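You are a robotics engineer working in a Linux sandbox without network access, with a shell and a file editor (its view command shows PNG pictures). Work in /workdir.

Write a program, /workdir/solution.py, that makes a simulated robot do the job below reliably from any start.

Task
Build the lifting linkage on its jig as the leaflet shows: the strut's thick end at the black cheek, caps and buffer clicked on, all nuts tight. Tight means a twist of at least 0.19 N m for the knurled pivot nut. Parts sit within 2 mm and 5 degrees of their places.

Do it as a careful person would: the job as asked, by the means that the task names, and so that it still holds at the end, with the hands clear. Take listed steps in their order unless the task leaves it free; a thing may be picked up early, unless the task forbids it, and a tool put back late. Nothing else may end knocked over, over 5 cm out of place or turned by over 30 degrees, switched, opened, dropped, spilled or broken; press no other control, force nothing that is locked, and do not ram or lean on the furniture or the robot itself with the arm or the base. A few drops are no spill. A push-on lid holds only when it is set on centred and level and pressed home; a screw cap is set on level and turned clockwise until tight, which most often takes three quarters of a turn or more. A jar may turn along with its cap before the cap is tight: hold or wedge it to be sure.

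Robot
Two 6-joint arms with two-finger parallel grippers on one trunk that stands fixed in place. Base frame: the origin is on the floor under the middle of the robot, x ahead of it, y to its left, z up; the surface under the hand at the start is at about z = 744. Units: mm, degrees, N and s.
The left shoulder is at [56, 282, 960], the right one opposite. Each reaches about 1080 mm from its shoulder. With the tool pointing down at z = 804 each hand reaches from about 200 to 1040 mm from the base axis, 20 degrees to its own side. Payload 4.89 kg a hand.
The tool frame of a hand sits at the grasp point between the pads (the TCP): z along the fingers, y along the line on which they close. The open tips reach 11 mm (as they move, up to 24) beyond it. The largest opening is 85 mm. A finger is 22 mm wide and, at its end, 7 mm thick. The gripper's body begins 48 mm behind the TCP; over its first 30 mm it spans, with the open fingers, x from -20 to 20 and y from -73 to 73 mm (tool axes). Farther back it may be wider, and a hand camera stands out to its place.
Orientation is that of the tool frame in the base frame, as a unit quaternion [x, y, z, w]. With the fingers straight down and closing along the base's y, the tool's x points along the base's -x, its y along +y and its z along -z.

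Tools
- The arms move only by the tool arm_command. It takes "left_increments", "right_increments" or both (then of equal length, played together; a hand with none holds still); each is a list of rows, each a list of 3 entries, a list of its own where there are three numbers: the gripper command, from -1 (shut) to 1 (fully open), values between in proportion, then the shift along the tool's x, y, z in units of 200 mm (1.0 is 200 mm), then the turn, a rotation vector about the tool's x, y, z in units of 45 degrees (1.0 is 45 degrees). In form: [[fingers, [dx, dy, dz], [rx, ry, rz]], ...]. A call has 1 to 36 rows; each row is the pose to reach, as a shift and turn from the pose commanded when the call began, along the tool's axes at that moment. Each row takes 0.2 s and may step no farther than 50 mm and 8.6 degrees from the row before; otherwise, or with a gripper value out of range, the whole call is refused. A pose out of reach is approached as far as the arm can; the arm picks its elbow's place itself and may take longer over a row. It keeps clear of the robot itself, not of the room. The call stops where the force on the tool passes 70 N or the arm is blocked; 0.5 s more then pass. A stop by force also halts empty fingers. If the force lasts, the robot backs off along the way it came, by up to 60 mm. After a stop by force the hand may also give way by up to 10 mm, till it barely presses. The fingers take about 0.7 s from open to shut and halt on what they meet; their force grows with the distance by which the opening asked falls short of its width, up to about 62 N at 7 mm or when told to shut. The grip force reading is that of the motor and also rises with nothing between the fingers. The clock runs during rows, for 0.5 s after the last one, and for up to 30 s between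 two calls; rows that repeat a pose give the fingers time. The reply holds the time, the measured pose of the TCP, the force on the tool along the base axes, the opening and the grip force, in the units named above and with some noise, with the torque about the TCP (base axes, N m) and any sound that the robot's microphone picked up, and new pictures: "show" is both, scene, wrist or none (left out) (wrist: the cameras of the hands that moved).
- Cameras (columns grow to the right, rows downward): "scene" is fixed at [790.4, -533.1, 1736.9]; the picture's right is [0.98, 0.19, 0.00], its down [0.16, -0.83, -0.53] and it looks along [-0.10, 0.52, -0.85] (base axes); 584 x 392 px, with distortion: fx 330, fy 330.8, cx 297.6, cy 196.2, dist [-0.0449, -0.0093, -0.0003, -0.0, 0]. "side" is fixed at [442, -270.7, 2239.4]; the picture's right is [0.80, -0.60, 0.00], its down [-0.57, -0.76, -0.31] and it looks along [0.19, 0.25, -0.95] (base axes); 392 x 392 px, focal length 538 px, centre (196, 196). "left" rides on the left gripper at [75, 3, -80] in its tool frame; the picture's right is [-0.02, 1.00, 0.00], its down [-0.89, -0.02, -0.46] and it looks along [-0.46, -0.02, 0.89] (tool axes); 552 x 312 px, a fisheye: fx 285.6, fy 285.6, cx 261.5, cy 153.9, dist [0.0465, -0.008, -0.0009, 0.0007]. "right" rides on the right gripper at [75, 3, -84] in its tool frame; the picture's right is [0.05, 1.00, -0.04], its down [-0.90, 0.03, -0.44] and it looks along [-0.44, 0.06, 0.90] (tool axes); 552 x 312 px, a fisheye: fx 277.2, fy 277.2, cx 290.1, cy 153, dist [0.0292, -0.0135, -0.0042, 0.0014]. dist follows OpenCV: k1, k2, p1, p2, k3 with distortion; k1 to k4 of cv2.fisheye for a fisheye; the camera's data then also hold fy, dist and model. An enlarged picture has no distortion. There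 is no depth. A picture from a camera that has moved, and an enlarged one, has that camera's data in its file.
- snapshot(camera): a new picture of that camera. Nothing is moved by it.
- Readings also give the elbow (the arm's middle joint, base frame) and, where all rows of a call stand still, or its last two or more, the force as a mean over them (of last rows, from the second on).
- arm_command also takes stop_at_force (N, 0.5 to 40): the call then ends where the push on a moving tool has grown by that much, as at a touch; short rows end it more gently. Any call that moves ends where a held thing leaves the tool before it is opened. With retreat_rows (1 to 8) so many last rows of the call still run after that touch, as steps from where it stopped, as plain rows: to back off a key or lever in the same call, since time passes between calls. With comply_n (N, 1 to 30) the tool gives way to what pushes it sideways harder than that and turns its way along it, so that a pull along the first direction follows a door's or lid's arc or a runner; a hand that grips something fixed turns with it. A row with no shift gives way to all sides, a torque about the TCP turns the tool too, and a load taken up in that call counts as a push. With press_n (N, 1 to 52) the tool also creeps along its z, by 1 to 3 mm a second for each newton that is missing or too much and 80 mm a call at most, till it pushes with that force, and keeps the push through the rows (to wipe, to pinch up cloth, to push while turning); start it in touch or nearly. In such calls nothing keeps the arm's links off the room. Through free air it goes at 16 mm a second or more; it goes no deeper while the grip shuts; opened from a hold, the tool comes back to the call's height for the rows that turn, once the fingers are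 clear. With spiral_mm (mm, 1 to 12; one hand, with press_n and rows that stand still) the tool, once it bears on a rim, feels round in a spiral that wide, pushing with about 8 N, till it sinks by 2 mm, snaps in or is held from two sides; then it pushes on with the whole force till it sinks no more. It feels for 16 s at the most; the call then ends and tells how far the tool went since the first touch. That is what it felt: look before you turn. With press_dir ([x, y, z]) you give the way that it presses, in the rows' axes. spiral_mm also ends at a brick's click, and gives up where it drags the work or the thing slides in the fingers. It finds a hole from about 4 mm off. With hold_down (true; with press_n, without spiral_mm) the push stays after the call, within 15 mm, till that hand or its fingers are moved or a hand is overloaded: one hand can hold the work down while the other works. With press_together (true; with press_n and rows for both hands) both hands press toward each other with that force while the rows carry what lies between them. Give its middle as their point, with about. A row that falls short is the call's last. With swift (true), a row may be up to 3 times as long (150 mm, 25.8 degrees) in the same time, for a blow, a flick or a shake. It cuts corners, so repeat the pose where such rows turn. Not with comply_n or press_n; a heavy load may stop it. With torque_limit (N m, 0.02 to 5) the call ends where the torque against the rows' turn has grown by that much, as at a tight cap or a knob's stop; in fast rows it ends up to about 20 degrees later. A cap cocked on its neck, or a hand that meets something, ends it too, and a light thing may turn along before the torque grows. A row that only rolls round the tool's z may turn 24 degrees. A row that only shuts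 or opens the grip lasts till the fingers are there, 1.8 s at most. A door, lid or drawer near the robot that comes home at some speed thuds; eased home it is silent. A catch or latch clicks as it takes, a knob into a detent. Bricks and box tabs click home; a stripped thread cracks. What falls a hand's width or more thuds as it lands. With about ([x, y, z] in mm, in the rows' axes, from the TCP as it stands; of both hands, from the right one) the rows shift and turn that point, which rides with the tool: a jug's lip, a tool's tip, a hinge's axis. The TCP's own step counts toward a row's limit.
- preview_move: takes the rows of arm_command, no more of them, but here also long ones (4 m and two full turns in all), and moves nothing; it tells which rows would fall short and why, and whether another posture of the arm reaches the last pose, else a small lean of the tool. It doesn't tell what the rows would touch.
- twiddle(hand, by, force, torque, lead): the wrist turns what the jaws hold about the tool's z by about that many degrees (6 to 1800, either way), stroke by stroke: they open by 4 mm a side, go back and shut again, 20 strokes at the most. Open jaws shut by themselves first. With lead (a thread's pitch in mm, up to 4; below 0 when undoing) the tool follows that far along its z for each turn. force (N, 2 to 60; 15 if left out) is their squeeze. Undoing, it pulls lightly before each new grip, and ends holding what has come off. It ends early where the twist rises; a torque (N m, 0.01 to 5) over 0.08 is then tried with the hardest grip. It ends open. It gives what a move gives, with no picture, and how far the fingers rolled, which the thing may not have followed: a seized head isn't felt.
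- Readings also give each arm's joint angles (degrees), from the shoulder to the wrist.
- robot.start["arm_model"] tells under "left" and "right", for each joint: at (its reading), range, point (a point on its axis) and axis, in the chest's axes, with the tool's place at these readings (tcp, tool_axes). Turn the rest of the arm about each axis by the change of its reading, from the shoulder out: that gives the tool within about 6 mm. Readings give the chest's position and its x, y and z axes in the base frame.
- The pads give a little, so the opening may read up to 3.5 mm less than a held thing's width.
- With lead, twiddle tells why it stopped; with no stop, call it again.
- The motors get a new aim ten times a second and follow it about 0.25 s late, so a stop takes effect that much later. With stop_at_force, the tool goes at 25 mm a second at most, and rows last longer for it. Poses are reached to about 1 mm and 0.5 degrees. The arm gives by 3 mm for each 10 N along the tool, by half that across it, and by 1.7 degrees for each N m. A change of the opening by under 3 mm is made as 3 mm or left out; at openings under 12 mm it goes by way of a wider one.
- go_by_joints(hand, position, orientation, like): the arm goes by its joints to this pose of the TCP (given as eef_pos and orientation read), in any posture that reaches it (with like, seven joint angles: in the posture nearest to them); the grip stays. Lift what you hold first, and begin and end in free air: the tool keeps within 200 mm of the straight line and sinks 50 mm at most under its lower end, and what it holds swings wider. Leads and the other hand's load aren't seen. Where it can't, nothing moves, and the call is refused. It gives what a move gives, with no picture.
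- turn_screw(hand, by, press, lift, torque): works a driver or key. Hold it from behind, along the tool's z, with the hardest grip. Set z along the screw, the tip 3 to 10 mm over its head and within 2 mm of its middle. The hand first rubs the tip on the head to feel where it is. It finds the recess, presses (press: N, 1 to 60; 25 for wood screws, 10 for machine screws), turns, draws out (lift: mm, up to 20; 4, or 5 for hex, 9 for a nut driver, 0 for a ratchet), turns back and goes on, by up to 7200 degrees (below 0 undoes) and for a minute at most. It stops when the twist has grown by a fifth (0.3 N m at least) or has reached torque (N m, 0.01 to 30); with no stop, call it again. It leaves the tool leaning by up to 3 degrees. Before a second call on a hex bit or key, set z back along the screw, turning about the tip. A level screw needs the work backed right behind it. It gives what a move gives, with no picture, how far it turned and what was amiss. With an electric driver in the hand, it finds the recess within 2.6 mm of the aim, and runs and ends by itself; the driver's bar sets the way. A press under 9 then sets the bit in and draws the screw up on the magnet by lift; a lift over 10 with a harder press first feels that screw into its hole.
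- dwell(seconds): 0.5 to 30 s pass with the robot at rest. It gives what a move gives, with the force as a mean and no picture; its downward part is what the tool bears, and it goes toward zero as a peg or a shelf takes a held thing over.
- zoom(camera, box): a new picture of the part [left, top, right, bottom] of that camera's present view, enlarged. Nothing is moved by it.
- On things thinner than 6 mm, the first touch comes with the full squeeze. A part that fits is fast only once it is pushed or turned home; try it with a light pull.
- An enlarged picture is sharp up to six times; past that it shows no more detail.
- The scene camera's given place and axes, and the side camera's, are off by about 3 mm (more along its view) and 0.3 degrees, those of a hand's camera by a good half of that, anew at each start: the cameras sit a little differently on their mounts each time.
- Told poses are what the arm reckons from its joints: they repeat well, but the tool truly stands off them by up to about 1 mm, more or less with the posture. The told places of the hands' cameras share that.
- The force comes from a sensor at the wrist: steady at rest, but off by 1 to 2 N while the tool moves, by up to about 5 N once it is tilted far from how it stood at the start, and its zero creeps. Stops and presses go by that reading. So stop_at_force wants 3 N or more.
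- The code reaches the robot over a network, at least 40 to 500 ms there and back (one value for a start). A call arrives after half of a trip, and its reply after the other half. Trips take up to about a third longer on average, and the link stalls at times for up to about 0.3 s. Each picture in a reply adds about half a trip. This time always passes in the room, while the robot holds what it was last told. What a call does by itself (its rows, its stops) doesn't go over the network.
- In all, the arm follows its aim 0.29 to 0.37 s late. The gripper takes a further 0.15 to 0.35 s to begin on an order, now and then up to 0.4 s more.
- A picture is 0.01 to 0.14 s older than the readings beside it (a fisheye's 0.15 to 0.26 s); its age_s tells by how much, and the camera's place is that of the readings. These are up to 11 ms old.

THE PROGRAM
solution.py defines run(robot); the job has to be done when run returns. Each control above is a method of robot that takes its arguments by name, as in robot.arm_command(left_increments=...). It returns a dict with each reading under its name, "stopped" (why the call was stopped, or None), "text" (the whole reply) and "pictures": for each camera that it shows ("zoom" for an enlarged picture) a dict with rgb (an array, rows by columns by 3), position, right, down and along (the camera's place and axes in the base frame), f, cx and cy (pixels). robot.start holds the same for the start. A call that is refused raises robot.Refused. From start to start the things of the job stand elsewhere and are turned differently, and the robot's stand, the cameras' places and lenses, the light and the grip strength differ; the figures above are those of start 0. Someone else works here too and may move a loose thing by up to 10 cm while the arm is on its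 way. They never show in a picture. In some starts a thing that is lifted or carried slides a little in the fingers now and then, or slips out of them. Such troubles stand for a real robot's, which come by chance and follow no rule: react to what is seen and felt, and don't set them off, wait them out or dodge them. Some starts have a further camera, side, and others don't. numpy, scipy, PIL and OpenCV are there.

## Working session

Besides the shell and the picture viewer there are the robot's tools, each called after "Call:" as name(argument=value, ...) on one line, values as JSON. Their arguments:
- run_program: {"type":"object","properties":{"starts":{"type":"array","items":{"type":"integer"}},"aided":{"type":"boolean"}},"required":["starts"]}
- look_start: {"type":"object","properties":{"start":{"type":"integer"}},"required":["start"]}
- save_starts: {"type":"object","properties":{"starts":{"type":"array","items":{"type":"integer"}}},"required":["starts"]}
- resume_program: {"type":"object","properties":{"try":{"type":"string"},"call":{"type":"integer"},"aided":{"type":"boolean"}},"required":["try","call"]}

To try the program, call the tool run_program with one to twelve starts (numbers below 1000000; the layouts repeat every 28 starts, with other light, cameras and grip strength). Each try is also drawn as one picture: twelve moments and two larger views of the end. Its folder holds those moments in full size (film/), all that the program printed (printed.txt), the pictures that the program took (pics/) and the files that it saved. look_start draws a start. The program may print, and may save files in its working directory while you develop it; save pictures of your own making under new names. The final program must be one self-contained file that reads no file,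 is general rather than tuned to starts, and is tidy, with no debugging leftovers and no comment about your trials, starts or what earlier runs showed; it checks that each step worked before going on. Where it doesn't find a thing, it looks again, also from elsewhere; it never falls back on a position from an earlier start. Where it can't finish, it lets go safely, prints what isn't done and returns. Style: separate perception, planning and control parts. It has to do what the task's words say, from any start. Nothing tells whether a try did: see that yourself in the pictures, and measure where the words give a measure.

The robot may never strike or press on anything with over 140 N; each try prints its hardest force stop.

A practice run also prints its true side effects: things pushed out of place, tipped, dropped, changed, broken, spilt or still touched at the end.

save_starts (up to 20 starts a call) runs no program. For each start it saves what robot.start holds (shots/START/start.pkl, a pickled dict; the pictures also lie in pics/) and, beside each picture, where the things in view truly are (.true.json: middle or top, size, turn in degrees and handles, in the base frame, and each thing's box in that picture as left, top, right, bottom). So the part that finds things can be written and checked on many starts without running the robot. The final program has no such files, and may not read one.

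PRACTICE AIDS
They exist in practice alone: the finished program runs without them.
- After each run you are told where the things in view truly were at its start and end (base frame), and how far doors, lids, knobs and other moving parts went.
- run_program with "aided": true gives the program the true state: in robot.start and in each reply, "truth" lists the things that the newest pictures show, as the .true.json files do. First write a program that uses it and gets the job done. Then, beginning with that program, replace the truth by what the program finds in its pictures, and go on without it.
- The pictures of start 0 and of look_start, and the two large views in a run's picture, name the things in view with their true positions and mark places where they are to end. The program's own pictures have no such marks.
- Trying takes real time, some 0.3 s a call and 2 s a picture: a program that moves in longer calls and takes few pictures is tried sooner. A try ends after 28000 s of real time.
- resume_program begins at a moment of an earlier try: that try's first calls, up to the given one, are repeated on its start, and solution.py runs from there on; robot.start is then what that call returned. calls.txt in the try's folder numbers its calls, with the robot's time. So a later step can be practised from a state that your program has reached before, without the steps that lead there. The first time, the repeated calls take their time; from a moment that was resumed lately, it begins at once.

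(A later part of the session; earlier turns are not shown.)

```bash
cd /workdir && cat dev/src/10_geometry.py dev/src/20_models.py
```

```text
"""Builds the lifting linkage on its jig, in the order that the leaflet shows.

Perception fits edge models of the parts to pictures from the hands' cameras.
Planning picks a hand, a grasp and, where needed, a place to set a part down in between.
Control moves the hands and does the guarded contacts. The job ties these together.
Units are mm, degrees and N; a pose is a 4 x 4 matrix.
"""
from contextlib import suppress
from dataclasses import dataclass
from functools import cached_property
from itertools import cycle, product
from operator import itemgetter

import cv2
import numpy as np
from numpy.linalg import inv, norm
from scipy import ndimage
from scipy.optimize import least_squares
from scipy.sparse.csgraph import dijkstra
from scipy.spatial.transform import Rotation

# ======================================================================================
# Geometry
# ======================================================================================

UP = np.array([0.0, 0.0, 1.0])


def shift(x=0.0, y=0.0, z=0.0):
    pose = np.eye(4)
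    pose[:3, 3] = x, y, z
    return pose


def turn(x=0.0, y=0.0, z=0.0):
    """The pose of a rotation vector."""
    pose = np.eye(4)
    pose[:3, :3] = cv2.Rodrigues(np.radians([x, y, z], dtype=float))[0]
    return pose


def place_of(pose):
    return pose[:3, 3]


def turn_of(pose):
    return Rotation.from_matrix(pose[:3, :3]).as_rotvec(degrees=True)


def heading(pose):
    return np.degrees(np.arctan2(pose[1, 0], pose[0, 0]))


def angle_between(a, b):
    return np.degrees(np.arctan2(norm(np.cross(a, b)), a @ b))


def tilt_of(pose):
    return angle_between(pose[:3, 2], UP)


def swing(a, b):
    """The shortest rotation vector that takes direction a to direction b."""
    axis = np.cross(a, b)
    return axis / max(norm(axis), 1e-12) * angle_between(a, b)


def moved(pose, by=(0, 0, 0), turned=(0, 0, 0)):
    """The pose turned about its own origin and shifted, both along the outer frame's axes."""
    result = turn(*turned) @ pose
    result[:3, 3] = place_of(pose) + by
    return result


def raised(pose, height):
    return shift(z=height) @ pose


def midway(first, second):
    return moved(first, (place_of(second) - place_of(first)) / 2, turn_of(second @ inv(first)) / 2)


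def carry(pose, points):
    return np.asarray(points, float) @ pose[:3, :3].T + place_of(pose)


def lattice(*axes):
    return np.stack(np.meshgrid(*axes, indexing="ij"), -1).reshape(-1, len(axes)).astype(float)


class Solids:
    """A union of prisms with rounded corners, each given as (pose, half sizes, corner radius)."""

    def __init__(self, prisms=()):
        self.prisms = list(prisms)

    def __add__(self, other):
        return Solids(self.prisms + other.prisms)

    def at(self, pose):
        return Solids((pose @ own, half, corner) for own, half, corner in self.prisms)

    def near(self, point, reach):
        return Solids(p for p in self.prisms if norm(place_of(p[0]) - point) < reach + norm(p[1]))

    @cached_property
    def _arrays(self):
        return [np.array(column, np.float32) for column in zip(*self.prisms)]

    def distance(self, points):
        """The signed distance of each point from the union."""
        if not self.prisms:
            return np.full(len(points), 1e3)
        poses, half, corner = self._arrays
        local = (np.float32(points) - poses[:, None, :3, 3]) @ poses[:, :3, :3]
        x, y, z = np.moveaxis(np.abs(local) - half[:, None], -1, 0)
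        corner = corner[:, None]
        return self._outside(self._outside(x + corner, y + corner) - corner, z).min(0)

    @staticmethod
    def _outside(a, b):
        return np.sqrt(np.maximum(a, 0) ** 2 + np.maximum(b, 0) ** 2) + np.maximum(a, b).clip(None, 0)

    def skin(self, spacing=7.0):
        """Points along the upright faces of the prisms."""
        points = []
        for pose, half, corner in self.prisms:
            grid = lattice(*[np.linspace(-h, h, 2 * int(h / spacing) + 3) for h in half[:2]],
                           np.linspace(-half[2], half[2], int(2 * half[2] / spacing) + 2))
            grid = grid[np.isclose(abs(grid[:, :2]), half[:2]).any(1)]
            core = grid[:, :2].clip(corner - half[:2], half[:2] - corner)
            outward = grid[:, :2] - core
            grid[:, :2] = core + corner * outward / (norm(outward, axis=1, keepdims=True) + 1e-9)
            points.append(carry(pose, grid))
        return np.vstack(points)

    def hide(self, points, eye):
        """Which points cannot be seen from the eye."""
        length = norm(eye - points, axis=1)
        rays = (eye - points) / length[:, None]
        gone = np.full(len(points), 0.8)
        hidden = np.zeros(len(points), bool)
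        while (todo := np.flatnonzero(~hidden & (gone < length))).size:
            gap = self.distance(points[todo] + rays[todo] * gone[todo, None])
            hidden[todo] = gap < -0.25
            gone[todo] += np.maximum(gap, 0.8 + 0.03 * gone[todo].clip(None, 80))
        return hidden


def box(xs, ys, zs, corner=0.0):
    low, high = np.sort(np.array([xs, ys, zs], float)).T
    return Solids([(shift(*(low + high) / 2), (high - low) / 2, corner)])


def post(radius, zs, at=(0, 0)):
    return box(*[(middle - radius, middle + radius) for middle in at], zs, radius)


def union(solids):
    return sum(solids, Solids())


# An edge sample is a row: point (3), tangent (3) and, where the edge is a cylinder's outline,
# the signed radius by which it stands off that point on the cylinder's axis.

def ring(radius, z, at=(0, 0)):
    angles = np.linspace(0, 2 * np.pi, int(20 + 2 * radius), endpoint=False)
    cos, sin, zero = np.cos(angles), np.sin(angles), 0 * angles
    return np.c_[at[0] + radius * cos, at[1] + radius * sin, z + zero, -sin, cos, zero, zero]


def line(start, end, spacing=2.5, radius=0.0):
    span = np.subtract(end, start, dtype=float)
    count = max(3, int(norm(span) / spacing))
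    points = start + np.outer((np.arange(count) + 0.5) / count, span)
    return np.c_[points, np.tile(np.r_[span / norm(span), radius], (count, 1))]


def outline(radius, start, end, spacing=1.5):
    return np.vstack([line(start, end, spacing, sign * radius) for sign in (-1, 1)])


def frame(half_x, half_y, z, at=(0, 0), corner=1.0):
    x, y = half_x - corner, half_y - corner
    sides = [line((-x, s * half_y, z), (x, s * half_y, z)) for s in (-1, 1)]
    sides += [line((s * half_x, -y, z), (s * half_x, y, z)) for s in (-1, 1)]
    return edges_at(shift(*at), np.vstack(sides))


def edges_at(pose, edges):
    return np.c_[carry(pose, edges[:, :3]), edges[:, 3:6] @ pose[:3, :3].T, edges[:, 6]]
# ======================================================================================
# Models of the hand, the jig and the parts
# ======================================================================================

FULL_OPENING = 85.4
FIRM = 52.0
POINTING_DOWN = turn(y=180)


def tip_reach(opening):
    """How far the fingertips stand beyond the TCP; the fingers swing on links."""
    return np.sqrt(57.5 ** 2 - (37 - (FULL_OPENING - opening) / 2) ** 2) - 33


def finger_solids(opening):
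    """Both fingers and the palm, in the tool frame."""
    y, tip = opening / 2, tip_reach(opening)
    link = shift(0, 13.2, -77.5) @ turn(x=-np.degrees(np.arcsin((y - 5.7) / 57.5)))
    finger = (box((-11, 11), (y, y + 8), (tip - 38, tip))
              + box((-8, 8), (y + 8, y + 15), (tip - 32, tip - 10))
              + box((-14, 14), (y + 2, y + 22), (tip - 46, tip - 32))
              + box((-14, 14), (y + 14, y + 32), (-85, tip - 44))
              + box((-20, 20), (-6, 6), (0, 63.5)).at(link))
    return finger + finger.at(turn(z=180)) + box((-38, 38), (-42, 42), (-150, -66), 30)


def finger_points(opening):
    """Points on the hand's outside, its camera included, in the tool frame."""
    y, tip = opening / 2, tip_reach(opening)
    levels = ((0, 11, 8), (5, 11, 8), (10, 11, 13), (17, 11, 15), (25, 11, 17), (33, 14, 21),
              (40, 20, 25), (46, 20, 32), (60, 20, 34))
    finger = np.vstack([lattice(np.linspace(-x, x, 6), np.linspace(y, y + out, 3), [tip - back])
                        for back, x, out in levels])
    body = lattice(np.linspace(-55, 100, 14), [-20, 0, 20], [-66])
    return np.vstack([finger, finger * (1, -1, 1), body])


POCKET_X, PIN_Y, EYE_X = 140.0, 42.0, 122.4
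JIG_HEIGHT = 10.0
THREAD_PITCH, THREAD_LENGTH = 1.5, 9.0
JIG_HALF = (204.0, 84.0)
PINS = ((0, -PIN_Y), (0, PIN_Y))
COLUMN_STUD, HEAD_STUD, BUFFER_PEG = (18, -10), (-18, 10), (-14, 0)

# The jig's frame lies in the middle of its top face, with x from COLUMN to HEAD.
JIG_MARKS = np.vstack([frame(24, 50, 0, (s * POCKET_X, 0)) for s in (-1, 1)]
                      + [frame(30, 8, 0, (s * 62, -72)) for s in (-1, 1)]
                      + [ring(5.35, 0.2, at) for at in product((-194, 194), (-74, 74))])
JIG_RIM = frame(*JIG_HALF, 0, corner=8)
JIG_GUIDES = union((box((-35.3, 35.3), (62.3, 69.3), (0, 6.7))
                    + box((28.3, 35.3), (45, 62.3), (0, 6.7))
                    + box((-35.3, -28.3), (45, 62.3), (0, 6.7))).at(shift(x) @ turn(z=angle))
                   for x in (-POCKET_X, POCKET_X) for angle in (0, 180))
JIG_SOLIDS = JIG_GUIDES + box(*[(-half, half) for half in JIG_HALF], (-JIG_HEIGHT, 0), 6)


@dataclass(frozen=True, eq=False)
class Grasp:
    tool: np.ndarray                # the tool's pose in the part's frame
    width: float
    cost: float
    slack: float = 7.0              # by how much wider the fingers come and go

    @property
    def opening(self):
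        return self.width + self.slack

    @cached_property
    def points(self):
        """The outside of the hand, open and shut, in the tool frame."""
        return np.vstack([finger_points(self.opening), finger_points(self.width)[::3]])


def grasps(at, width, floor, yaws=(0,), pitches=(0,), depth=7.0, cost=0.0, about=np.eye(4)):
    """Grasps of a point, pitched about the closing axis, with the fingertips kept above a floor."""
    result = []
    for yaw, pitch in product(yaws, sorted({sign * pitch for pitch in pitches for sign in (-1, 1)})):
        slant = np.radians(abs(pitch))
        beyond = min(depth, (at[2] - floor - 11 * np.sin(slant)) / np.cos(slant))
        aside = np.sign(pitch) * min(5.0, 11 * np.tan(slant)) * (beyond < 3)
        tool = (shift(*at) @ about @ turn(z=yaw) @ POINTING_DOWN @ turn(y=pitch)
                @ shift(aside, 0, beyond + abs(aside) * np.tan(slant) - tip_reach(width)))
        result.append(Grasp(tool, width, cost))
    return result


def plate_grasps():
    """Grasps across a cheek; the shallow ones serve where it leans with one edge on the bench."""
    return [grasp for y in (0, -12, 12, -24, 24, -36, 36)
            for floor, pitches, cost in ((1.3, (0, 8, 16), 0), (4.2, (0,), 20))
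            for grasp in grasps((0, y, 4.5), 56, floor, (-90, 90), pitches, cost=cost + (y / 16) ** 2)]


ROUND_PITCHES = (0, 8, 16, 24, 32, 40)


@dataclass(frozen=True, eq=False)
class Kind:
    """A kind of part. Its frame has z upward when the part is built in."""
    name: str
    count: int
    solids: Solids
    edges: np.ndarray
    face: float                     # height of the flat outline by which it is searched for
    colours: tuple                  # pairs of a colour's name and points that show it
    least_support: float            # below this, a fit from afar is taken for something else
    grasps: list
    pushes: tuple                   # where fingertips can push it home: x, y, z and their opening
    symmetries: tuple = (np.eye(4),)
    rests: tuple = (0.0,)           # heights of its frame over the bench, as it may be found
    rolls: tuple = (0,)             # the angles about its length at which it may lie or be let go
    least_close_support: float = 0.45

    @cached_property
    def radius(self):
        return norm(self.edges[:, :2], axis=1).max()

    @cached_property
    def skin(self):
        return self.solids.skin()

    @cached_property
    def middle(self):
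        return self.face / 2 * UP

    @cached_property
    def tumbles(self):
        """The turns about its middle by which it may have come to lie after a fall."""
        if self.is_round:
            turns = [turn(z=angle) @ turn(y=tilt) for tilt in range(0, 181, 30)
                     for angle in (range(0, 360, 20 if tilt == 90 else 30) if tilt % 180 else [0])]
        else:
            depth, length = np.ptp(self.edges[:, 1::-1], axis=0)
            turns = [turn(y=pitch) @ turn(x=roll)
                     for roll in np.union1d(self.rolls, np.linspace(-20, 20, 3 + 2 * int(depth / 60)))
                     for pitch in np.linspace(-16, 16, 3 + 2 * int(length / 50))]
        return [shift(*self.middle) @ turned @ shift(*-self.middle) for turned in turns]

    @property
    def footing(self):
        return self.colours[0][1]

    @property
    def is_round(self):
        return self.symmetries is ANY_TURN


ANY_TURN = tuple(turn(z=angle) for angle in range(0, 360, 15))
HALF_TURN = (np.eye(4), turn(z=180))
PLATE = box((-28, 28), (-62, 62), (0, 7.6), 5)
PLATE_RIM = frame(28, 62, 7.4, corner=6)


def pinned_cheek(name, colour, stud, pegs):
    solids = PLATE + post(7, (8, 15), stud) + post(4, (15, 28.3), stud)
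    edges = [PLATE_RIM, ring(7, 14.6, stud), ring(4, 28.3, stud), ring(2.7, 29.6, stud)]
    for at in PINS:
        solids += post(6, (8, 39.7), at) + post(5, (39.7, 55.7), at)
        edges += [ring(6, 39.7, at), ring(4.6, 55.7, at), ring(3.6, 56.5, at),
                  outline(6, (*at, 20), (*at, 38), 3)]
    for at in pegs:
        solids += post(4, (8, 15.6), at)
        edges += [ring(4, 15.6, at), ring(2.7, 17, at)]
    by_pin = [grasp for at in PINS for grasp in grasps(
        (*at, 33), 12, 10, range(0, 360, 45), (0, 15, 30), depth=12, cost=8)]
    by_pin = [grasp for grasp in by_pin
              if solids.distance(carry(grasp.tool, finger_points(grasp.opening))).min() > 2]
    return Kind(name, 1, solids, np.vstack(edges), 7.4,
                ((colour, lattice((-20, 20), (-54, -30, 30, 54), [8])),), 0.52, plate_grasps() + by_pin,
                tuple((*at, 56.5, 0) for at in PINS))


def outer_cheek(name, colour):
    edges = np.vstack([frame(28, 62, 8, corner=6)] + [ring(6.3, 8, at) for at in PINS])
    return Kind(name, 1, PLATE, edges, 8.0, ((colour, lattice((-18, 18), (-52, -20, 20, 52), [8])),),
                0.55, plate_grasps(), ((0, -19, 8, 0), (0, 19, 8, 0)), HALF_TURN, rests=(12.0, 0.0))


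def linkage_bar():
    """One that has fallen on its side is taken by its faces, leant over and let drop flat."""
    eyes = ((-POCKET_X, 0), (POCKET_X, 0))
    solids = box((-128, 128), (-13, 13), (0, 21.5)) + union(post(16.4, (0, 21), at) for at in eyes)
    top = np.vstack([ring(*rim, at) for at in eyes for rim in ((9.9, 21), (10.9, 22), (16.4, 21.5))]
                    + [line((-124, y, 21.5), (124, y, 21.5), 5) for y in (-12.9, 12.9)])
    holds = [grasp for x in (0, -15, 15, -30, 30, -45, 45)
             for floor, pitches, cost in ((3, (0, 10, 20), 0), (12, (0,), 20))
             for grasp in grasps((x, 0, 12), 26, floor, (0,), pitches, 9, cost + (x / 10) ** 2)]
    holds += [grasp for x, roll in product((0, -30, 30), (-90, 90))
              for grasp in grasps((x, 0, 11), 22, 0, depth=1, cost=(x / 10) ** 2, about=turn(x=roll))]
    return Kind("linkage bar", 2, solids, np.vstack([top, edges_at(shift(z=21.5) @ turn(x=180), top)]), 21.5,
                (("metal", lattice(range(-120, 121, 30), [0], [16])),), 0.54, holds,
                ((-118, 0, 22, 0), (118, 0, 22, 0)), HALF_TURN, rolls=(0, -42, 42, 90))


def gas_strut():
    """Its frame lies on its axis between the eyes, with x from the thick end to the rod's."""
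    eyes = ((-EYE_X, 0), (EYE_X, 0))
    solids = ((post(9.3, (-108.4, 19.5)) + post(3.9, (-114, 114))).at(turn(y=90))
              + union(post(9, (-3.3, 3.3), at) for at in eyes))
    edges = [ring(radius, side * z, at) for at in eyes for side in (-1, 1)
             for radius, z in ((4.4, 3.35), (5, 4), (8.4, 4), (9, 3.35))]
    edges += [outline(9.3, (-105, 0, 0), (17, 0, 0), 2.5), outline(3.9, (24, 0, 0), (104, 0, 0), 3)]
    edges += [edges_at(turn(y=90), ring(9.4, x)) for x in (-60, -31.5)]
    colours = (("black", lattice((-100, -85, -70, -20, -5, 10), [0], [0])),
               ("white", lattice((-50, -46, -42), [0], [0])))
    holds = grasps((-30, 0, 0), 18.6, -11, (0, 180), (0, 12, 24))
    holds += [grasp for x, cost in ((-30, 2), (-60, 16), (0, 16)) for roll in range(-90, 90, 10)
              for grasp in grasps((x, 0, 0), 18.6, -4, (0, 180), cost=cost, about=turn(x=roll))]
    return Kind("gas strut", 1, solids, np.vstack(edges), 0.0, colours, 0.42, holds,
                ((-90, 0, 9.3, 0), (95, 0, 3.9, 0)), (np.eye(4), turn(x=180)),
                rests=(20.0, 12.0), rolls=tuple(range(-80, 91, 10)), least_close_support=0.33)


def plug(name, count, colour, radius, height, chamfer):
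    """A closed plastic cylinder that is pushed on to a stud."""
    shoulder, top = height - chamfer, radius - chamfer
    edges = [ring(radius, shoulder), ring(top, height), ring(radius, 0.3), ring(4.6, 0),
             outline(radius, (0, 0, 1), (0, 0, shoulder))]
    return Kind(name, count, post(radius, (0, shoulder)) + post(top, (shoulder, height)),
                np.vstack(edges), shoulder, ((colour, ring(top / 2, height)[::4, :3]),), 0.56,
                grasps((0, 0, 0.6 * height), 2 * radius, 1.5, pitches=ROUND_PITCHES),
                ((0, 0, height, 0),), ANY_TURN)


COLUMN_CHEEK = pinned_cheek("pinned column cheek", "black", COLUMN_STUD, [BUFFER_PEG])
HEAD_CHEEK = pinned_cheek("pinned head cheek", "white", HEAD_STUD, [])
OUTER_COLUMN_CHEEK = outer_cheek("outer column cheek", "black")
OUTER_HEAD_CHEEK = outer_cheek("outer head cheek", "white")
BAR = linkage_bar()
STRUT = gas_strut()
CAP = plug("eye cap", 2, "red", 7.9, 9.6, 1.1)
BUFFER = plug("buffer", 1, "yellow", 9.5, 19.6, 2.0)
BUSH = Kind("flanged bush", 4, post(14, (0, 2.7)) + post(9.5, (2.7, 23.7)),
            np.vstack([ring(13.9, 2.7), ring(9.5, 23.7), ring(8.3, 25.6), ring(6.9, 25.6),
                       ring(13.9, 0.3), ring(6.9, 0), outline(9.5, (0, 0, 8), (0, 0, 23))]),
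            24.6, (("bronze", ring(8.2, 25)[::4, :3]), ("hole", ring(2, 25)[::5, :3])), 0.39,
            grasps((0, 0, 17), 19, 6, pitches=ROUND_PITCHES, depth=9), ((0, 0, 25.6, 15),), ANY_TURN)
NUT = Kind("knurled pivot nut", 4, post(13.9, (0, 12)),
           np.vstack([ring(5.3, 12), ring(13.8, 12), ring(5.3, 0), ring(13.2, 0)]),
           12.0, (("metal", ring(9.5, 12)[::4, :3]), ("hole", ring(1.5, 12)[::5, :3])), 0.63,
           grasps((0, 0, 7), 27.8, 2.5, pitches=ROUND_PITCHES), ((0, 0, 12, 15),), ANY_TURN)
KINDS = (COLUMN_CHEEK, HEAD_CHEEK, OUTER_COLUMN_CHEEK, OUTER_HEAD_CHEEK, BAR, STRUT,
         CAP, BUFFER, BUSH, NUT)

# Each colour as a share of white, and the least and the most by which the light may scale it.
COLOURS = {"white": ((0.9, 0.88, 0.85), 0.7, 1.5), "black": ((0.25, 0.25, 0.25), 0.2, 1.6),
           "metal": ((0.55, 0.54, 0.52), 0.6, 2.0), "hole": ((0.05, 0.05, 0.04), 0.0, 4.0),
           "red": ((0.82, 0.26, 0.18), 0.6, 1.4), "yellow": ((0.95, 0.78, 0.2), 0.7, 1.4),
           "bronze": ((0.43, 0.36, 0.19), 0.6, 1.6)}


@dataclass(frozen=True, eq=False)
class Seat:
    """Where a part belongs, in the jig's frame."""
    kind: Kind
    where: str
    pose: np.ndarray
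    entry: float                    # how far above its place the part first meets a pin or a guide
    force: float = 15.0             # the push that it may take to get there

    @property
    def clicks(self):
        return self.kind in (CAP, BUFFER)

    def __str__(self):
        return f"{self.kind.name} {self.where}"


def leaflet():
    """The seats in the order of the leaflet."""
    column, head = shift(-POCKET_X), shift(POCKET_X)
    studs = {"column": column @ shift(*COLUMN_STUD), "head": head @ shift(*HEAD_STUD)}
    rows = {"rear": PIN_Y, "front": -PIN_Y}
    pins = {f"on the {row} {end} pin": cheek @ shift(0, y)
            for end, cheek in (("column", column), ("head", head)) for row, y in rows.items()}
    slant = np.degrees(np.arctan2(*place_of(studs["head"])[1::-1]))
    return [Seat(COLUMN_CHEEK, "in its pocket", column, 6.7),
            Seat(HEAD_CHEEK, "in its pocket", head, 6.7),
            Seat(STRUT, "on the studs", shift(z=19) @ turn(z=slant), 14.6),
            *(Seat(CAP, f"on the {end} stud", raised(stud, 23), 6.6, FIRM) for end, stud in studs.items()),
            Seat(BUFFER, "on its peg", column @ shift(*BUFFER_PEG, 8), 9.0, FIRM),
            *(Seat(BUSH, where, raised(pin, 8), 48.5) for where, pin in pins.items()),
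            *(Seat(BAR, f"on the {row} bushes", shift(0, y, 11.2), 22.4, FIRM) for row, y in rows.items()),
            Seat(OUTER_COLUMN_CHEEK, "on its pins", raised(column, 33.6), 22.9),
            Seat(OUTER_HEAD_CHEEK, "on its pins", raised(head, 33.6), 22.9),
            *(Seat(NUT, where, raised(pin, 41.6), 14.9) for where, pin in pins.items())]
```

```bash
cd /workdir && cat dev/src/35_survey.py dev/src/37_scene.py; cat dev/dbg.py
```

```text
class Survey:
    """Views from high up, laid over each other as maps of the bench with 1 mm cells."""

    def __init__(self, views, corner=(300, -820), size=(840, 1640)):
        self.views, self.corner, self.size = views, np.array(corner, float), size
        self._edge_maps = {}

    def _flattened(self, view, image, height):
        """An image from this view as a map of the plane at this height, and where that map is valid."""
        cells = lattice((0, 100), (0, 100)) + place_of(view.pose)[:2] - self.corner
        pixels = view.project(np.c_[cells + self.corner, np.full(4, height)])
        warp = cv2.getPerspectiveTransform(np.float32(pixels), np.float32(cells))
        return [cv2.warpPerspective(layer, warp, self.size) for layer in (image, view.uncovered)]

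    def edge_map(self, height):
        """The edges on which the views agree if they lie at this height."""
        height = round(height)
        if height not in self._edge_maps:
            total = np.zeros((*self.size[::-1], 2), np.float32)
            count = np.zeros(self.size[::-1], np.float32)
            for view in self.views:
                image, valid = self._flattened(view, view.rgb, height)
                x, y, width, depth = cv2.boundingRect(np.uint8(valid > 0.5))
                part = np.s_[y:y + depth + 1, x:x + width + 1]
                total[part] += thin_edges(*gradients(image[part]), view.faint) * valid[part][..., None]
                count += valid
            self._edge_maps[height] = np.float16(total / np.maximum(count, 1)[..., None])
        return np.float32(self._edge_maps[height])

    def matches(self, edges, height, headings, cell, number):
        """The best places (x, y, heading) for a flat outline at this height, searched cell by cell."""
        found = widened(self.edge_map(height), max(1.2, 0.8 * cell))[::cell, ::cell]
        rows, columns = found.shape[:2]
        edges = edges[np.linspace(0, len(edges) - 1, min(len(edges), 110)).astype(int)]
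        rim = int(norm(edges[:, :2], axis=1).max() / cell) + 2
        layers = [np.pad(found[..., k], rim) for k in range(2)]
        best, best_heading = np.zeros((2, rows, columns), np.float32)
        for angle in headings:
            turned = edges_at(turn(z=angle), edges)
            score = np.zeros_like(best)
            for (x, y), (a, b) in zip(np.int32(np.rint(turned[:, :2] / cell)) + rim,
                                      -doubled(turned[:, 3:5])):
                first, second = (layer[y:y + rows, x:x + columns] for layer in layers)
                score += cv2.addWeighted(first, a, second, b, 0)
            best_heading[score > best] = angle
            best = np.maximum(best, score)
        peaks = np.argwhere((best == ndimage.maximum_filter(best, 7)) & (best > 0.15 * len(edges)))
        peaks = sorted(map(tuple, peaks), key=lambda peak: -best[peak])[:number]
        return [(*(self.corner + cell * np.array(peak[::-1])), best_heading[peak]) for peak in peaks]

    def find_jig(self, heights):
        edges = np.vstack([JIG_MARKS, JIG_RIM])
        fits = []
        for height in heights:
            for x, y, angle in self.matches(edges, height, np.arange(0, 180, 2.0), 5, 2):
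                for way_round in (0, 180):
                    guess = shift(x, y, height) @ turn(z=angle + way_round)
                    fits.append(Matcher(self.views, edges, guess, Solids())
                                .refine(guess, (9, 9, 15, 0, 0, 3), (5, 4, 3, 3, 2, 2, 2)))
        best = max(fits, key=lambda fit: fit.support, default=None)
        return best.pose if best and best.support > 0.3 else None

    def fit(self, kind, guess, tilt=1.5):
        freedom = (4, 4, 2, 0, 0, 0) if kind.is_round else (4, 4, 3, tilt, tilt, 3)
        matcher = Matcher(self.views, kind.edges, guess, kind.solids.at(guess))
        return matcher.refine(guess, freedom, (3, 2, 1.5, 1.2, 1.2))

    def find(self, kind, heights, tilt=1.5):
        """Fits of this kind of part lying about level with its frame at these heights, the best first."""
        flat = kind.edges[(abs(kind.edges[:, 2] - kind.face) < 3.5) & (abs(kind.edges[:, 5]) < 0.5)].copy()
        flat[:, :3] += flat[:, 6:] * np.cross(flat[:, 3:6], UP)
        cell = 1 if kind.is_round else 3
        headings = [0] if kind.is_round else np.arange(0, 360 if kind is STRUT else 180, 200 / kind.radius)
        fits = []
        for height in heights:
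            for x, y, angle in self.matches(flat, height + kind.face, headings, cell, 12 + 8 * kind.count):
                for way_round in (0, 180) if len(kind.symmetries) == 1 else (0,):
                    guess = shift(x, y, height) @ turn(z=angle + way_round)
                    if colours_agree(self.views, kind, guess):
                        fits.append(self.fit(kind, guess, tilt))
        return best_first(fits)

    def find_by_hue(self, kind, heights):
        """Poses at which the views agree on a patch of this kind's colour, the clearest first."""
        masks = [view.tinted(kind.colours[0][0]) for view in self.views]
        best, best_height = np.zeros((2, *self.size[::-1]), np.float32)
        for height in heights:
            total, count = 0.0, 0.5
            for view, mask in zip(self.views, masks):
                patches, valid = self._flattened(view, mask, height + kind.middle[2])
                total, count = total + patches * valid, count + valid
            score = cv2.GaussianBlur((total / count) ** 3, (0, 0), 0.7 * kind.radius)
            best_height[score > best] = height
            best = np.maximum(best, score)
        peaks = np.argwhere((best == ndimage.maximum_filter(best, 15)) & (best > 0.03))
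        fits = [Fit(shift(*self.corner + (x, y), best_height[y, x]), best[y, x]) for y, x in peaks]
        return best_first(fits)

    def bare_bench(self, height, things):
        """A map of where the bench is bare. Its colour is the commonest one around the things."""
        total, count = 0.0, 1e-6
        for view in self.views:
            image, valid = self._flattened(view, view.rgb, height)
            weight = inland(valid > 0.9).clip(0, 60)[..., None]
            total, count = total + image / np.float32(view.camera.white) * weight, count + weight
        shades = np.log(np.float32(cv2.medianBlur(np.uint8(np.clip(200 * total / count, 1, 255)), 7)))
        shades -= np.median(shades[self.covered_by(things, 40)], axis=0)
        light = shades.mean(2)
        alike = (norm(shades - light[..., None], axis=2) < 0.1) & (abs(light) < 0.4)
        patches = cv2.connectedComponents(np.uint8(opened(alike, 2)))[1]
        return ~opened(patches != np.bincount(patches[patches > 0]).argmax(), 3)

    def covered_by(self, points, margin):
        """A map of the convex patch that holds these points, with a margin."""
        patch = np.zeros(self.size[::-1], np.uint8)
        hull = cv2.convexHull(np.int32(points[:, :2] - self.corner))
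        cv2.fillConvexPoly(patch, hull, 1)
        return cv2.polylines(patch, [hull], True, 1, 2 * margin + 1) > 0


def inland(mask):
    """How far each cell lies within the mask."""
    return cv2.distanceTransform(np.uint8(mask), cv2.DIST_L2, 3)


def opened(mask, radius):
    """The mask without what is too narrow for a disc of this radius."""
    disc = cv2.getStructuringElement(cv2.MORPH_ELLIPSE, (2 * radius + 1,) * 2)
    return cv2.morphologyEx(np.uint8(mask), cv2.MORPH_OPEN, disc) > 0
@dataclass(eq=False)
class Part:
    kind: Kind
    pose: np.ndarray
    seat: Seat = None               # where it has been built in
    has_clicked: bool = False

    @property
    def solids(self):
        return self.kind.solids.at(self.pose)

    @property
    def points(self):
        return carry(self.pose, self.kind.skin)

    @property
    def middle(self):
        return carry(self.pose, self.kind.middle)

    @property
    def is_toppled(self):
        return self.kind.is_round and tilt_of(self.pose) > 40

    def is_over(self, pose):
        """Whether it would come into this pose by sinking straight down."""
        here = carry(self.pose, self.kind.footing)
        return not self.is_toppled and any(
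            abs(here - carry(pose @ symmetry, self.kind.footing))[:, :2].max() < 2.5
            for symmetry in self.kind.symmetries)


class Scene:
    """What is known of the bench, the jig and the parts."""

    def __init__(self, jig, survey):
        self.jig = jig
        self.bench = jig[2, 3] - JIG_HEIGHT
        self.parts = []
        self.felt = Solids()
        self._take_in(survey)
        self.map_bench(survey)

    def map_bench(self, survey):
        """Maps the bare bench, and how high the things that are not parts may stand."""
        rim = carry(self.jig, JIG_RIM[:, :3])
        bare = survey.bare_bench(self.bench, np.vstack([rim] + [part.points for part in self.parts]))
        top = survey.covered_by(np.argwhere(bare)[::50, ::-1] + survey.corner, 0)
        others = opened(top & ~bare, 3) & ~survey.covered_by(rim, 8)
        bulky = others.copy()
        for part in self.parts:
            under = survey.covered_by(part.points, 12)
            bulky &= ~under
            if not part.kind.rests[0]:
                bare |= under & others
                others &= ~under
        depth = inland(opened(bulky, 25))
        self.corner = survey.corner
        self.room = inland(bare)
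        self.leeway = inland(top & (depth == 0)) - inland(~top) - depth     # from its edge and tall things
        self.relief = np.float32(np.where(depth > 0, np.minimum(80 + 2.5 * depth, 300),
                                          5 * opened(others, 5)))

    def _take_in(self, survey):
        """Adds the parts that the survey shows lying the right way up."""
        for kind in KINDS:
            for fit in survey.find(kind, self.bench + np.array(kind.rests)):
                part = Part(kind, fit.pose)
                if fit.support > kind.least_support and self.missing(kind) and self.is_new(part):
                    self._add(part)

    def _add(self, part):
        """Adds a part, no lower than the bench lets it lie."""
        part.pose = raised(part.pose, max(self.bench - part.points[:, 2].min(), 0))
        self.parts.append(part)

    def is_new(self, part):
        """Whether this part would lie where nothing else is known to be."""
        inside = carry(part.pose, part.kind.footing - 2.5 * UP)
        return np.mean(self.solids().distance(inside) < 1) < 0.3 and all(
            norm((other.middle - part.middle) * (1, 1, 0.4)) > 12
            for other in self.loose() if abs(other.kind.radius - part.kind.radius) < 40)

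    def misfit(self, part):
        """By how many mm this part would float in the air or be sunk into something."""
        gap = self.solids().distance(part.points).min()
        fixed = JIG_SOLIDS.at(self.jig) + union(other.solids for other in self.parts if other.seat)
        over_bench = part.points[:, 2].min() - self.bench
        stand = 22 if sample(self.relief, part.points[:, :2] - self.corner).any() else 0
        return max(-fixed.distance(part.points).min(), -over_bench, min(gap, over_bench - stand), 0)

    def confirm(self, part, views):
        """Takes in a supposed part, as these close views show it to lie; tells whether they bear it out."""
        kind = part.kind
        fit = identify(views, kind, part.pose, self.solids().near(part.middle, kind.radius + 64))
        upside_down = kind in (NUT, BAR) and fit.pose[2, 2] < 0
        part.pose = fit.pose @ shift(*2 * kind.middle) @ turn(x=180) if upside_down else fit.pose
        log('   INSPECT', kind.name, place_of(part.pose).round(), 'sup %.2f n %d tilt %.0f z %.1f'%(fit.support, fit.seen, tilt_of(fit.pose), part.points[:,2].min()-self.bench), self.is_new(part), self.misfit(part)<3.5, kind.is_round or colours_agree(views, kind, part.pose))
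        is_there = (fit.support > kind.least_close_support + 0.05 and fit.seen > 60
                    and (kind.is_round or colours_agree(views, kind, part.pose))
                    and self.is_new(part) and self.misfit(part) < 3.5)
        if is_there:
            self._add(part)
        return is_there

    def gone_from(self, survey, place):
        """The loose parts near this place that the survey does not show where they were."""
        fits = {part: survey.fit(part.kind, part.pose)
                for part in self.loose() if norm(part.middle - place) < 200}
        return [part for part, fit in fits.items() if fit.seen and fit.support < 0.8 * part.kind.least_support
                or abs(carry(fit.pose, part.kind.skin) - part.points)[:, :2].max() > 3]

    def suspects(self, survey, kind):
        """Poses near which a lost part of this kind may lie, the likeliest first."""
        heights = self.bench + np.arange(0, 56, 5 if kind.is_round else 10)
        if kind in (CAP, BUFFER, BUSH):
            fits = survey.find_by_hue(kind, heights)
        else:
            fits = [fit for fit in survey.find(kind, heights, 8) if self.is_new(Part(kind, fit.pose))]
            fits.sort(key=lambda fit: self.misfit(Part(kind, fit.pose)) / 60 - fit.support)
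        known = [part for part in self.parts if part.kind is kind or {kind, part.kind} == {BUFFER, BUSH}]
        chosen = []
        for part in (Part(kind, fit.pose) for fit in fits):
            on_bench = sample(self.leeway, part.points[:, :2] - self.corner).min() > -min(kind.radius + 10, 40)
            if on_bench and all(norm((other.middle - part.middle)[:2]) > 14 for other in known + chosen):
                chosen.append(part)
        return [part.pose for part in chosen]

    def missing(self, kind):
        return kind.count - sum(part.kind is kind for part in self.parts)

    def is_filled(self, seat):
        return any(part.seat is seat for part in self.parts)

    def loose(self, kind=None):
        return [part for part in self.parts if part.seat is None and kind in (None, part.kind)]

    def in_the_way_of(self, seat):
        """The loose parts that lie where this seat's part has to go."""
        space = seat.kind.solids.at(self.jig @ seat.pose)
        return [part for part in self.loose() if space.distance(part.points).min() < 6]

    def crowding(self, parts):
        """The two loose parts that lie closest to these, if they lie within a finger's width."""
        space = union(part.solids for part in parts)
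        gaps = {part: space.distance(part.points).min() for part in self.loose() if part not in parts}
        return [part for part in sorted(gaps, key=gaps.get)[:2] if gaps[part] < 22]

    def solids(self, without=None):
        return JIG_SOLIDS.at(self.jig) + union(part.solids for part in self.parts if part is not without)

    def heights(self, without):
        """A map of how high over the bench things stand."""
        heights = np.zeros_like(self.relief)
        prisms = [carry(pose, lattice(*zip(-half, half))) for pose, half, _ in self.solids(without).prisms]
        for corners in sorted(prisms, key=lambda corners: corners[:, 2].max()):
            hull = cv2.convexHull(np.int32(corners[:, :2] - self.corner))
            cv2.fillConvexPoly(heights, hull, corners[:, 2].max() - self.bench)
        return np.maximum(heights, self.relief)

    def free_room(self, without):
        """A map of how far the bench is bare around each place."""
        return np.minimum(self.room, inland(self.heights(without) == 0))

    def over_ground(self, points):
        """How far each point is above the bench or what else stands on it."""
        return points[:, 2] - self.bench - sample(self.relief, points[:, :2] - self.corner)

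    def floor_under(self, points):
        """The height of the flat, bare surface that lies under all these points, if there is one."""
        if sample(self.room, points[:, :2] - self.corner).min() > 18:
            return self.bench
        on_jig = (abs(carry(inv(self.jig), points)[:, :2]) < (85, 68)).all()
        return self.jig[2, 3] if on_jig else None

    def assembly_edges(self, without=None):
        """The edges of the jig and of what is built on it, in the jig's frame."""
        return np.vstack([JIG_MARKS] + [edges_at(part.seat.pose, part.kind.edges)
                                        for part in self.parts if part.seat and part is not without])
import pickle, time, sys, traceback
np.set_printoptions(suppress=True, precision=2, linewidth=200)
cv2.setNumThreads(1)
LOG=open('log.txt','a'); PICS=[]; NCALL=[0]; SPENT={}
def log(*a): print(*a,file=LOG,flush=True)
class Spy:
    def __init__(s,r): s._r=r; s.start=r.start; s.Refused=r.Refused
    def __getattr__(s,n):
        f=getattr(s._r,n)
        def g(**k):
            t0=time.time(); r=f(**k); NCALL[0]+=1; dt=time.time()-t0; SPENT[n]=SPENT.get(n,0)+dt
            if n in ('zoom','snapshot'): return r
            h=k.get('hand') or ('left' if 'left_increments' in k else 'right')
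            extra=[l for l in r['text'].split('\n') if not l.startswith(('left','right','chest','time'))]
            log('  #%d'%NCALL[0],n[:3],h[0],'rows',len(k.get(h+'_increments',[])),{a:(np.round(np.array(b,float),2).tolist()) for a,b in k.items() if 'incr' not in a and a!='hand'} or '','t',r.get('time'),'r%.0f'%dt,'p',r.get(h+'_eef_pos'),'F',r.get(h+'_contact_force'),'M',r.get(h+'_wrist_torque'),'o',r.get(h+'_opening'),r.get(h+'_gripper_force'),' | '.join(extra)[:330])
            return r
        return g
_vi=View.__init__
def _init(s,picture,camera,opening):
    _vi(s,picture,camera,opening); s.n=NCALL[0]
    PICS.append(dict(n=s.n,picture={k:v for k,v in picture.items() if k!='rgb'},told=camera.told_mount,mount=camera.mount,opening=opening,cam=id(camera)))
View.__init__=_init
def savepics(): pickle.dump(PICS,open('pics.pkl','wb')); pickle.dump(FITS,open('fits.pkl','wb'))
FITS=[]; DEPTH=[0]
def _wrapfit(name):
    f=getattr(Matcher,name)
    def g(s,*a,**k):
        DEPTH[0]+=1; r=f(s,*a,**k); DEPTH[0]-=1
        fr=sys._getframe(1)
        while fr.f_code.co_name.startswith('<'): fr=fr.f_back
        who=fr.f_code.co_name
        if DEPTH[0]==0 and who not in ('fit','find_jig','calibrate','fitted'):
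            A=k.get('axes',np.eye(3))
            FITS.append(dict(who=who,views=[v.n for v,_,_ in s.shown],edges=[np.float32(e) for _,e,_ in s.shown],guess=s.guess,pose=r.pose))
            log('   F%d'%(len(FITS)-1),who,'sup %.2f n %d'%(r.support,r.seen),(place_of(r.pose)-place_of(s.guess))@A,turn_of(r.pose@inv(s.guess))@A)
        return r
    setattr(Matcher,name,g)
_wrapfit('refine'); _wrapfit('search')
_ti=Trouble.__init__
def _tinit(s,*a,**k): _ti(s,*a,**k); log('TROUBLE',type(s).__name__,a[:1])
Trouble.__init__=_tinit
class _P(pickle.Pickler):
    def persistent_id(s,o):
        if isinstance(o,Spy): return ('robot',)
        if isinstance(o,Kind): return ('kind',o.name)
        if isinstance(o,type) and globals().get(o.__name__) is o and o.__module__==Job.__module__: return ('cls',o.__name__)
class _U(pickle.Unpickler):
    def persistent_load(s,i): return s.robot if i[0]=='robot' else globals()[i[1]] if i[0]=='cls' else [k for k in KINDS if k.name==i[1]][0]
_jb=Job.build; _ALL=leaflet()
def _build(s,seat):
    log('SEAT',[str(x) for x in _ALL].index(str(seat)),seat,'call',NCALL[0],'cpu %.0f'%time.process_time(),{k:round(v) for k,v in SPENT.items()},'t=',max(h.reply['time'] for h in s.hands.values()))
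    try:
        with open('state%02d.pkl'%([str(x) for x in _ALL].index(str(seat))),'wb') as f:
            import gzip
            with gzip.GzipFile(fileobj=f,mode='wb',compresslevel=1) as z: _P(z).dump(s)
    except Exception as e: log('nosave',e)
    savepics(); return _jb(s,seat)
Job.build=_build
_fp=Fitter.pick
def _pick(s,leg):
    part=leg.part
    a=part.pose@leg.taken_as@leg.grasp.tool
    log(' LEG',leg.side,part.kind.name,'last' if leg.is_last else 'stop','cost %.1f w %.0f'%(leg.cost,leg.grasp.width),place_of(part.pose).round(),lean_and_yaw(a).round(),'->',place_of(leg.goal).round(1),lean_and_yaw(leg.goal@leg.grasp.tool).round())
    return _fp(s,leg)
Fitter.pick=_pick
_fg=Fitter.gap
def _gap(s,g): r=_fg(s,g); log('   gap %.2f'%r); return r
Fitter.gap=_gap
_idf=identify
def identify(views,kind,guess,screens):
    r=_idf(views,kind,guess,screens); m=Matcher(views,kind.edges,r.pose,screens+kind.solids.at(r.pose))
    FITS.append(dict(who='identify',views=[v.n for v,_,_ in m.shown],all=[v.n for v in views],edges=[np.float32(e) for _,e,_ in m.shown],guess=guess,pose=r.pose,kind=kind.name,screens=screens.prisms))
    log('   F%d identify'%(len(FITS)-1),[v.n for v in views]); return r
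_sus=Scene.suspects
def _suspects(s,survey,kind):
    import gzip
    with gzip.open('scene%03d.pkl'%NCALL[0],'wb',compresslevel=1) as z: _P(z).dump((s,kind,[v.n for v in survey.views],survey.corner,survey.size,[v.camera.white for v in survey.views]))
    r=_sus(s,survey,kind); log('   SUSPECTS',NCALL[0],[place_of(p).round().tolist() for p in r[:4]]); return r
Scene.suspects=_suspects
def restore(robot,path,call):
    import gzip
    u=_U(gzip.open(path)); u.robot=robot; job=u.load()
    for h in job.hands.values(): h.reply=robot.start
    NCALL[0]=call
    return job
go=run
def run(robot):
    t=time.time()
    try: go(Spy(robot))
    except Exception: log(traceback.format_exc())
    finally: savepics(); log('END real %.0f cpu %.0f mem %d'%(time.time()-t,time.process_time(),__import__('resource').getrusage(0).ru_maxrss/1024))
```

```bash
cd /workdir && cat dev/off.py dev/t10.py; cat dev/drop.py; cat tools/sum.py
```

```text
from load import *
import sol, gzip
cv2.setNumThreads(1)
sol.log=print
class U(pickle.Unpickler):
    def persistent_load(s,i): return None if i[0]=='robot' else getattr(sol,i[1]) if i[0]=='cls' else [k for k in KINDS if k.name==i[1]][0]
def unp(run,name):
    r=U(gzip.open('/workdir/runs/%s/%s.pkl'%(run,name))).load(); sc=r[0] if isinstance(r,tuple) else r.scene
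    if not hasattr(sc,'leeway') or sc.leeway.min()==0:
        top=np.zeros(sc.room.shape,np.uint8); cv2.fillConvexPoly(top,cv2.convexHull(np.int32(np.argwhere(sc.room>0)[::50,::-1])),1); sc.leeway=inland((top>0)&(sc.relief<50))-inland(top==0)-inland(sc.relief>50)
    return r
import re,os
class Views:
    """views by call number, rebuilt from log + pics + state00"""
    def __init__(s,run):
        s.d='/workdir/runs/'+run; s.job=unp(run,'state00'); arm={}
        for l in open(s.d+'/log.txt'):
            m=re.match(r'  #(\d+) \w+ (\w) .* o ([-\d.]+) ',l)
            if m: arm[int(m[1])]=('left' if m[2]=='l' else 'right',float(m[3]))
        s.info={}; k=0; last=None
        for n in range(1,max(arm)+4):
            if n in arm: last=arm[n]
            else: k+=1; s.info[n]=(k,last)
    def __getitem__(s,n):
        k,(side,o)=s.info[n]; f=sorted(glob.glob(s.d+'/pics/*_zoom.json'),key=lambda f:int(f.split('/')[-1].split('_')[0]))[k-3][:-5]
        pic=json.load(open(f+'.json')); pic['rgb']=cv2.imread(f+'.png')[...,::-1].copy()
        v=View(pic,s.job.hands[side].camera,o); v.n=n; return v
    def of(s,F):
        for l in open(s.d+'/log.txt'):
            if l.startswith('   F%d identify'%F): return [s[n] for n in eval(l[l.index('['):])]
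def show(ims,cols=3,scale=1,name='a'): mont([i[...,::-1].copy() for i in ims],'/workdir/view/%s.png'%name,cols,scale)

def survey_of(W,n):
    sc,kind,ns,corner,size,_=unp(W.d.split('/')[-1],'scene%03d'%n); return sc,kind,Survey([W[k] for k in ns],corner,size)
from off import *
print([round(-carry(turn(x=r),STRUT.skin)[:,2].min(),2) for r in STRUT.rolls])
W=Views('036_start57'); sc=unp('036_start57','scene446')[0]
true=shift(565,184,751)@turn(z=-83)@turn(x=90)@shift(z=-11)
for F in (160,164,168):
    V=W.of(F); g=shift(574,185,744)@turn(z=-83)
    t=time.time(); f=identify(V,BAR,g,sc.solids().near(place_of(g),220)); print(F,round(f.support,2),f.seen,carry(f.pose,(0,0,11)),tilt_of(f.pose),heading(f.pose),time.time()-t)
    f=Matcher(V,BAR.edges,true,BAR.solids.at(true)).refine(true,(4,4,4,15,15,4),(2,1.5,1.2,.7,.5,.35,.25,.25),true[:3,:3]); print('  from true',round(f.support,2),f.seen,carry(f.pose,(0,0,11)),tilt_of(f.pose),colours_agree(V,BAR,f.pose))
import random, os
_rng=random.Random(os.getcwd()); DROP=[None]; DROPPED=set()
P_DROP={'eye cap':1,'buffer':1,'flanged bush':.75,'knurled pivot nut':.75}
_bo=Fitter.bring_over
def _bring(s,pose):
    fr=sys._getframe(1); seat=fr.f_locals.get('seat')
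    if seat and str(seat) not in DROPPED:
        DROPPED.add(str(seat))
        if _rng.random()<P_DROP.get(seat.kind.name,.5): DROP[0]=_rng.uniform(.25,1.05)
    return _bo(s,pose)
Fitter.bring_over=_bring
_pl=Hand.play
def _play(s,poses,origin=None,**o):
    if DROP[0] is None: return _pl(s,poses,origin,**o)
    k=min(len(poses),max(3,int(DROP[0]*len(poses)))); DROP[0]=None
    steps=[inv(s.pose)@p for p in poses[:k]]
    rows=[[-1. if i<k-2 else min(1.,2*(s.opening+12)/FULL_OPENING-1),(place_of(t)/200).tolist(),(turn_of(t)/45).tolist()] for i,t in enumerate(steps)]
    s.reply=s.robot.arm_command(**{s.side+'_increments':rows}); log('INJECT drop at',place_of(s.pose))
    s.asked_opening=s.opening
    return 'dropped on purpose'
Hand.play=_play
def _screw(s,goal): return .4
Fitter.screw=_screw
_ls=Fitter.looks_seated
Fitter.looks_seated=lambda s,p: p.kind is NUT or _ls(s,p)
_b4=Job.build
def _b5(s,seat):
    try: _b4(s,seat)
    except Trouble as e:
        log('GIVEUP',seat)
        if seat.kind not in (CAP,BUFFER,NUT): raise
Job.build=_b5

_ov=Job.overview; NOV=[0]
def _overview(s,*a):
    NOV[0]+=1
    if NOV[0]>3: raise Trouble('no more overviews: is found')
    return _ov(s,*a)
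Job.overview=_overview
import sys,re,glob
for run in sys.argv[1:]:
  for d in sorted(glob.glob('/workdir/runs/'+run+('' if 'start' in run else '_*')),key=lambda d:int(d.split('start')[1])):
    out=[]; cur=-1; still=None
    for l in open(d+'/log.txt'):
        l=re.sub(r' stops so far: \d+, the hardest at \d+ N','',l.rstrip())
        if l.startswith('SEAT'): cur=int(l.split()[1])
        elif l.startswith('TROUBLE') and 'no way to its' not in l: out.append('%d:'%cur+('DROP' if 'purpose' in l else 'SLIP' if 'left the tool' in l else 'moved' if 'not where' in l else 'nofind' if 'is found' in l else 'T'+l[17:90]))
        elif 'INSPECT' in l: out.append('%d:I%s %s'%(cur,lastF,l[l.index('sup')+4:].replace(' True','')))
        elif 'KNOCKED' in l: out.append(l.strip())
        elif ' identify ' in l: lastF=l.split()[0]
        elif l.startswith('GIVEUP'): out.append('%d:GIVEUP'%cur)
        elif l.startswith('END'): out.append(l)
        elif l.startswith(' LEG'):
            c=float(re.search(r'cost ([\d.]+)',l)[1])
            if ' stop ' in l: out.append('%d:stop(%s,%.0f)'%(cur,l.split()[2],c))
            elif c>12: out.append('%d:cost%.0f'%(cur,c))
        elif 'pushed' in l and max([abs(float(x)) for x in re.findall(r'-?[0-9.]+',l)]+[0])>1.2: out.append('%d:'%cur+re.sub(' +',' ',l.strip()))
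        elif 'nutplan' in l and ('False' in l or 'None' in l): out.append(l.strip())
        elif re.search('thud|crack|slid |overload|70 N|blocked|slip',l): out.append('%d:%s %s'%(cur,l.split()[0],re.sub(r'.* o [-\d.]+ [-\d.]+ ','',l)[:110]))
        elif 'check_hold' in l and l.startswith('   F'):
            s=float(l.split()[3])
            if still is None: still=s
            else:
                if s>still+0.08: out.append('%d:slid %s %.2f>%.2f %s'%(cur,l.split()[0],s,still,re.sub(' +',' ',l[l.index('['):])))
                still=None
        elif re.match(r'\S*(Error|Exception)',l): out.append(l[:150])
    print(d.split('/')[-1],'; '.join(o for i,o in enumerate(out) if not(i and o==out[i-1])).replace(' tilt ',' t').replace(' n ',' n').replace(' z ',' z'))
```

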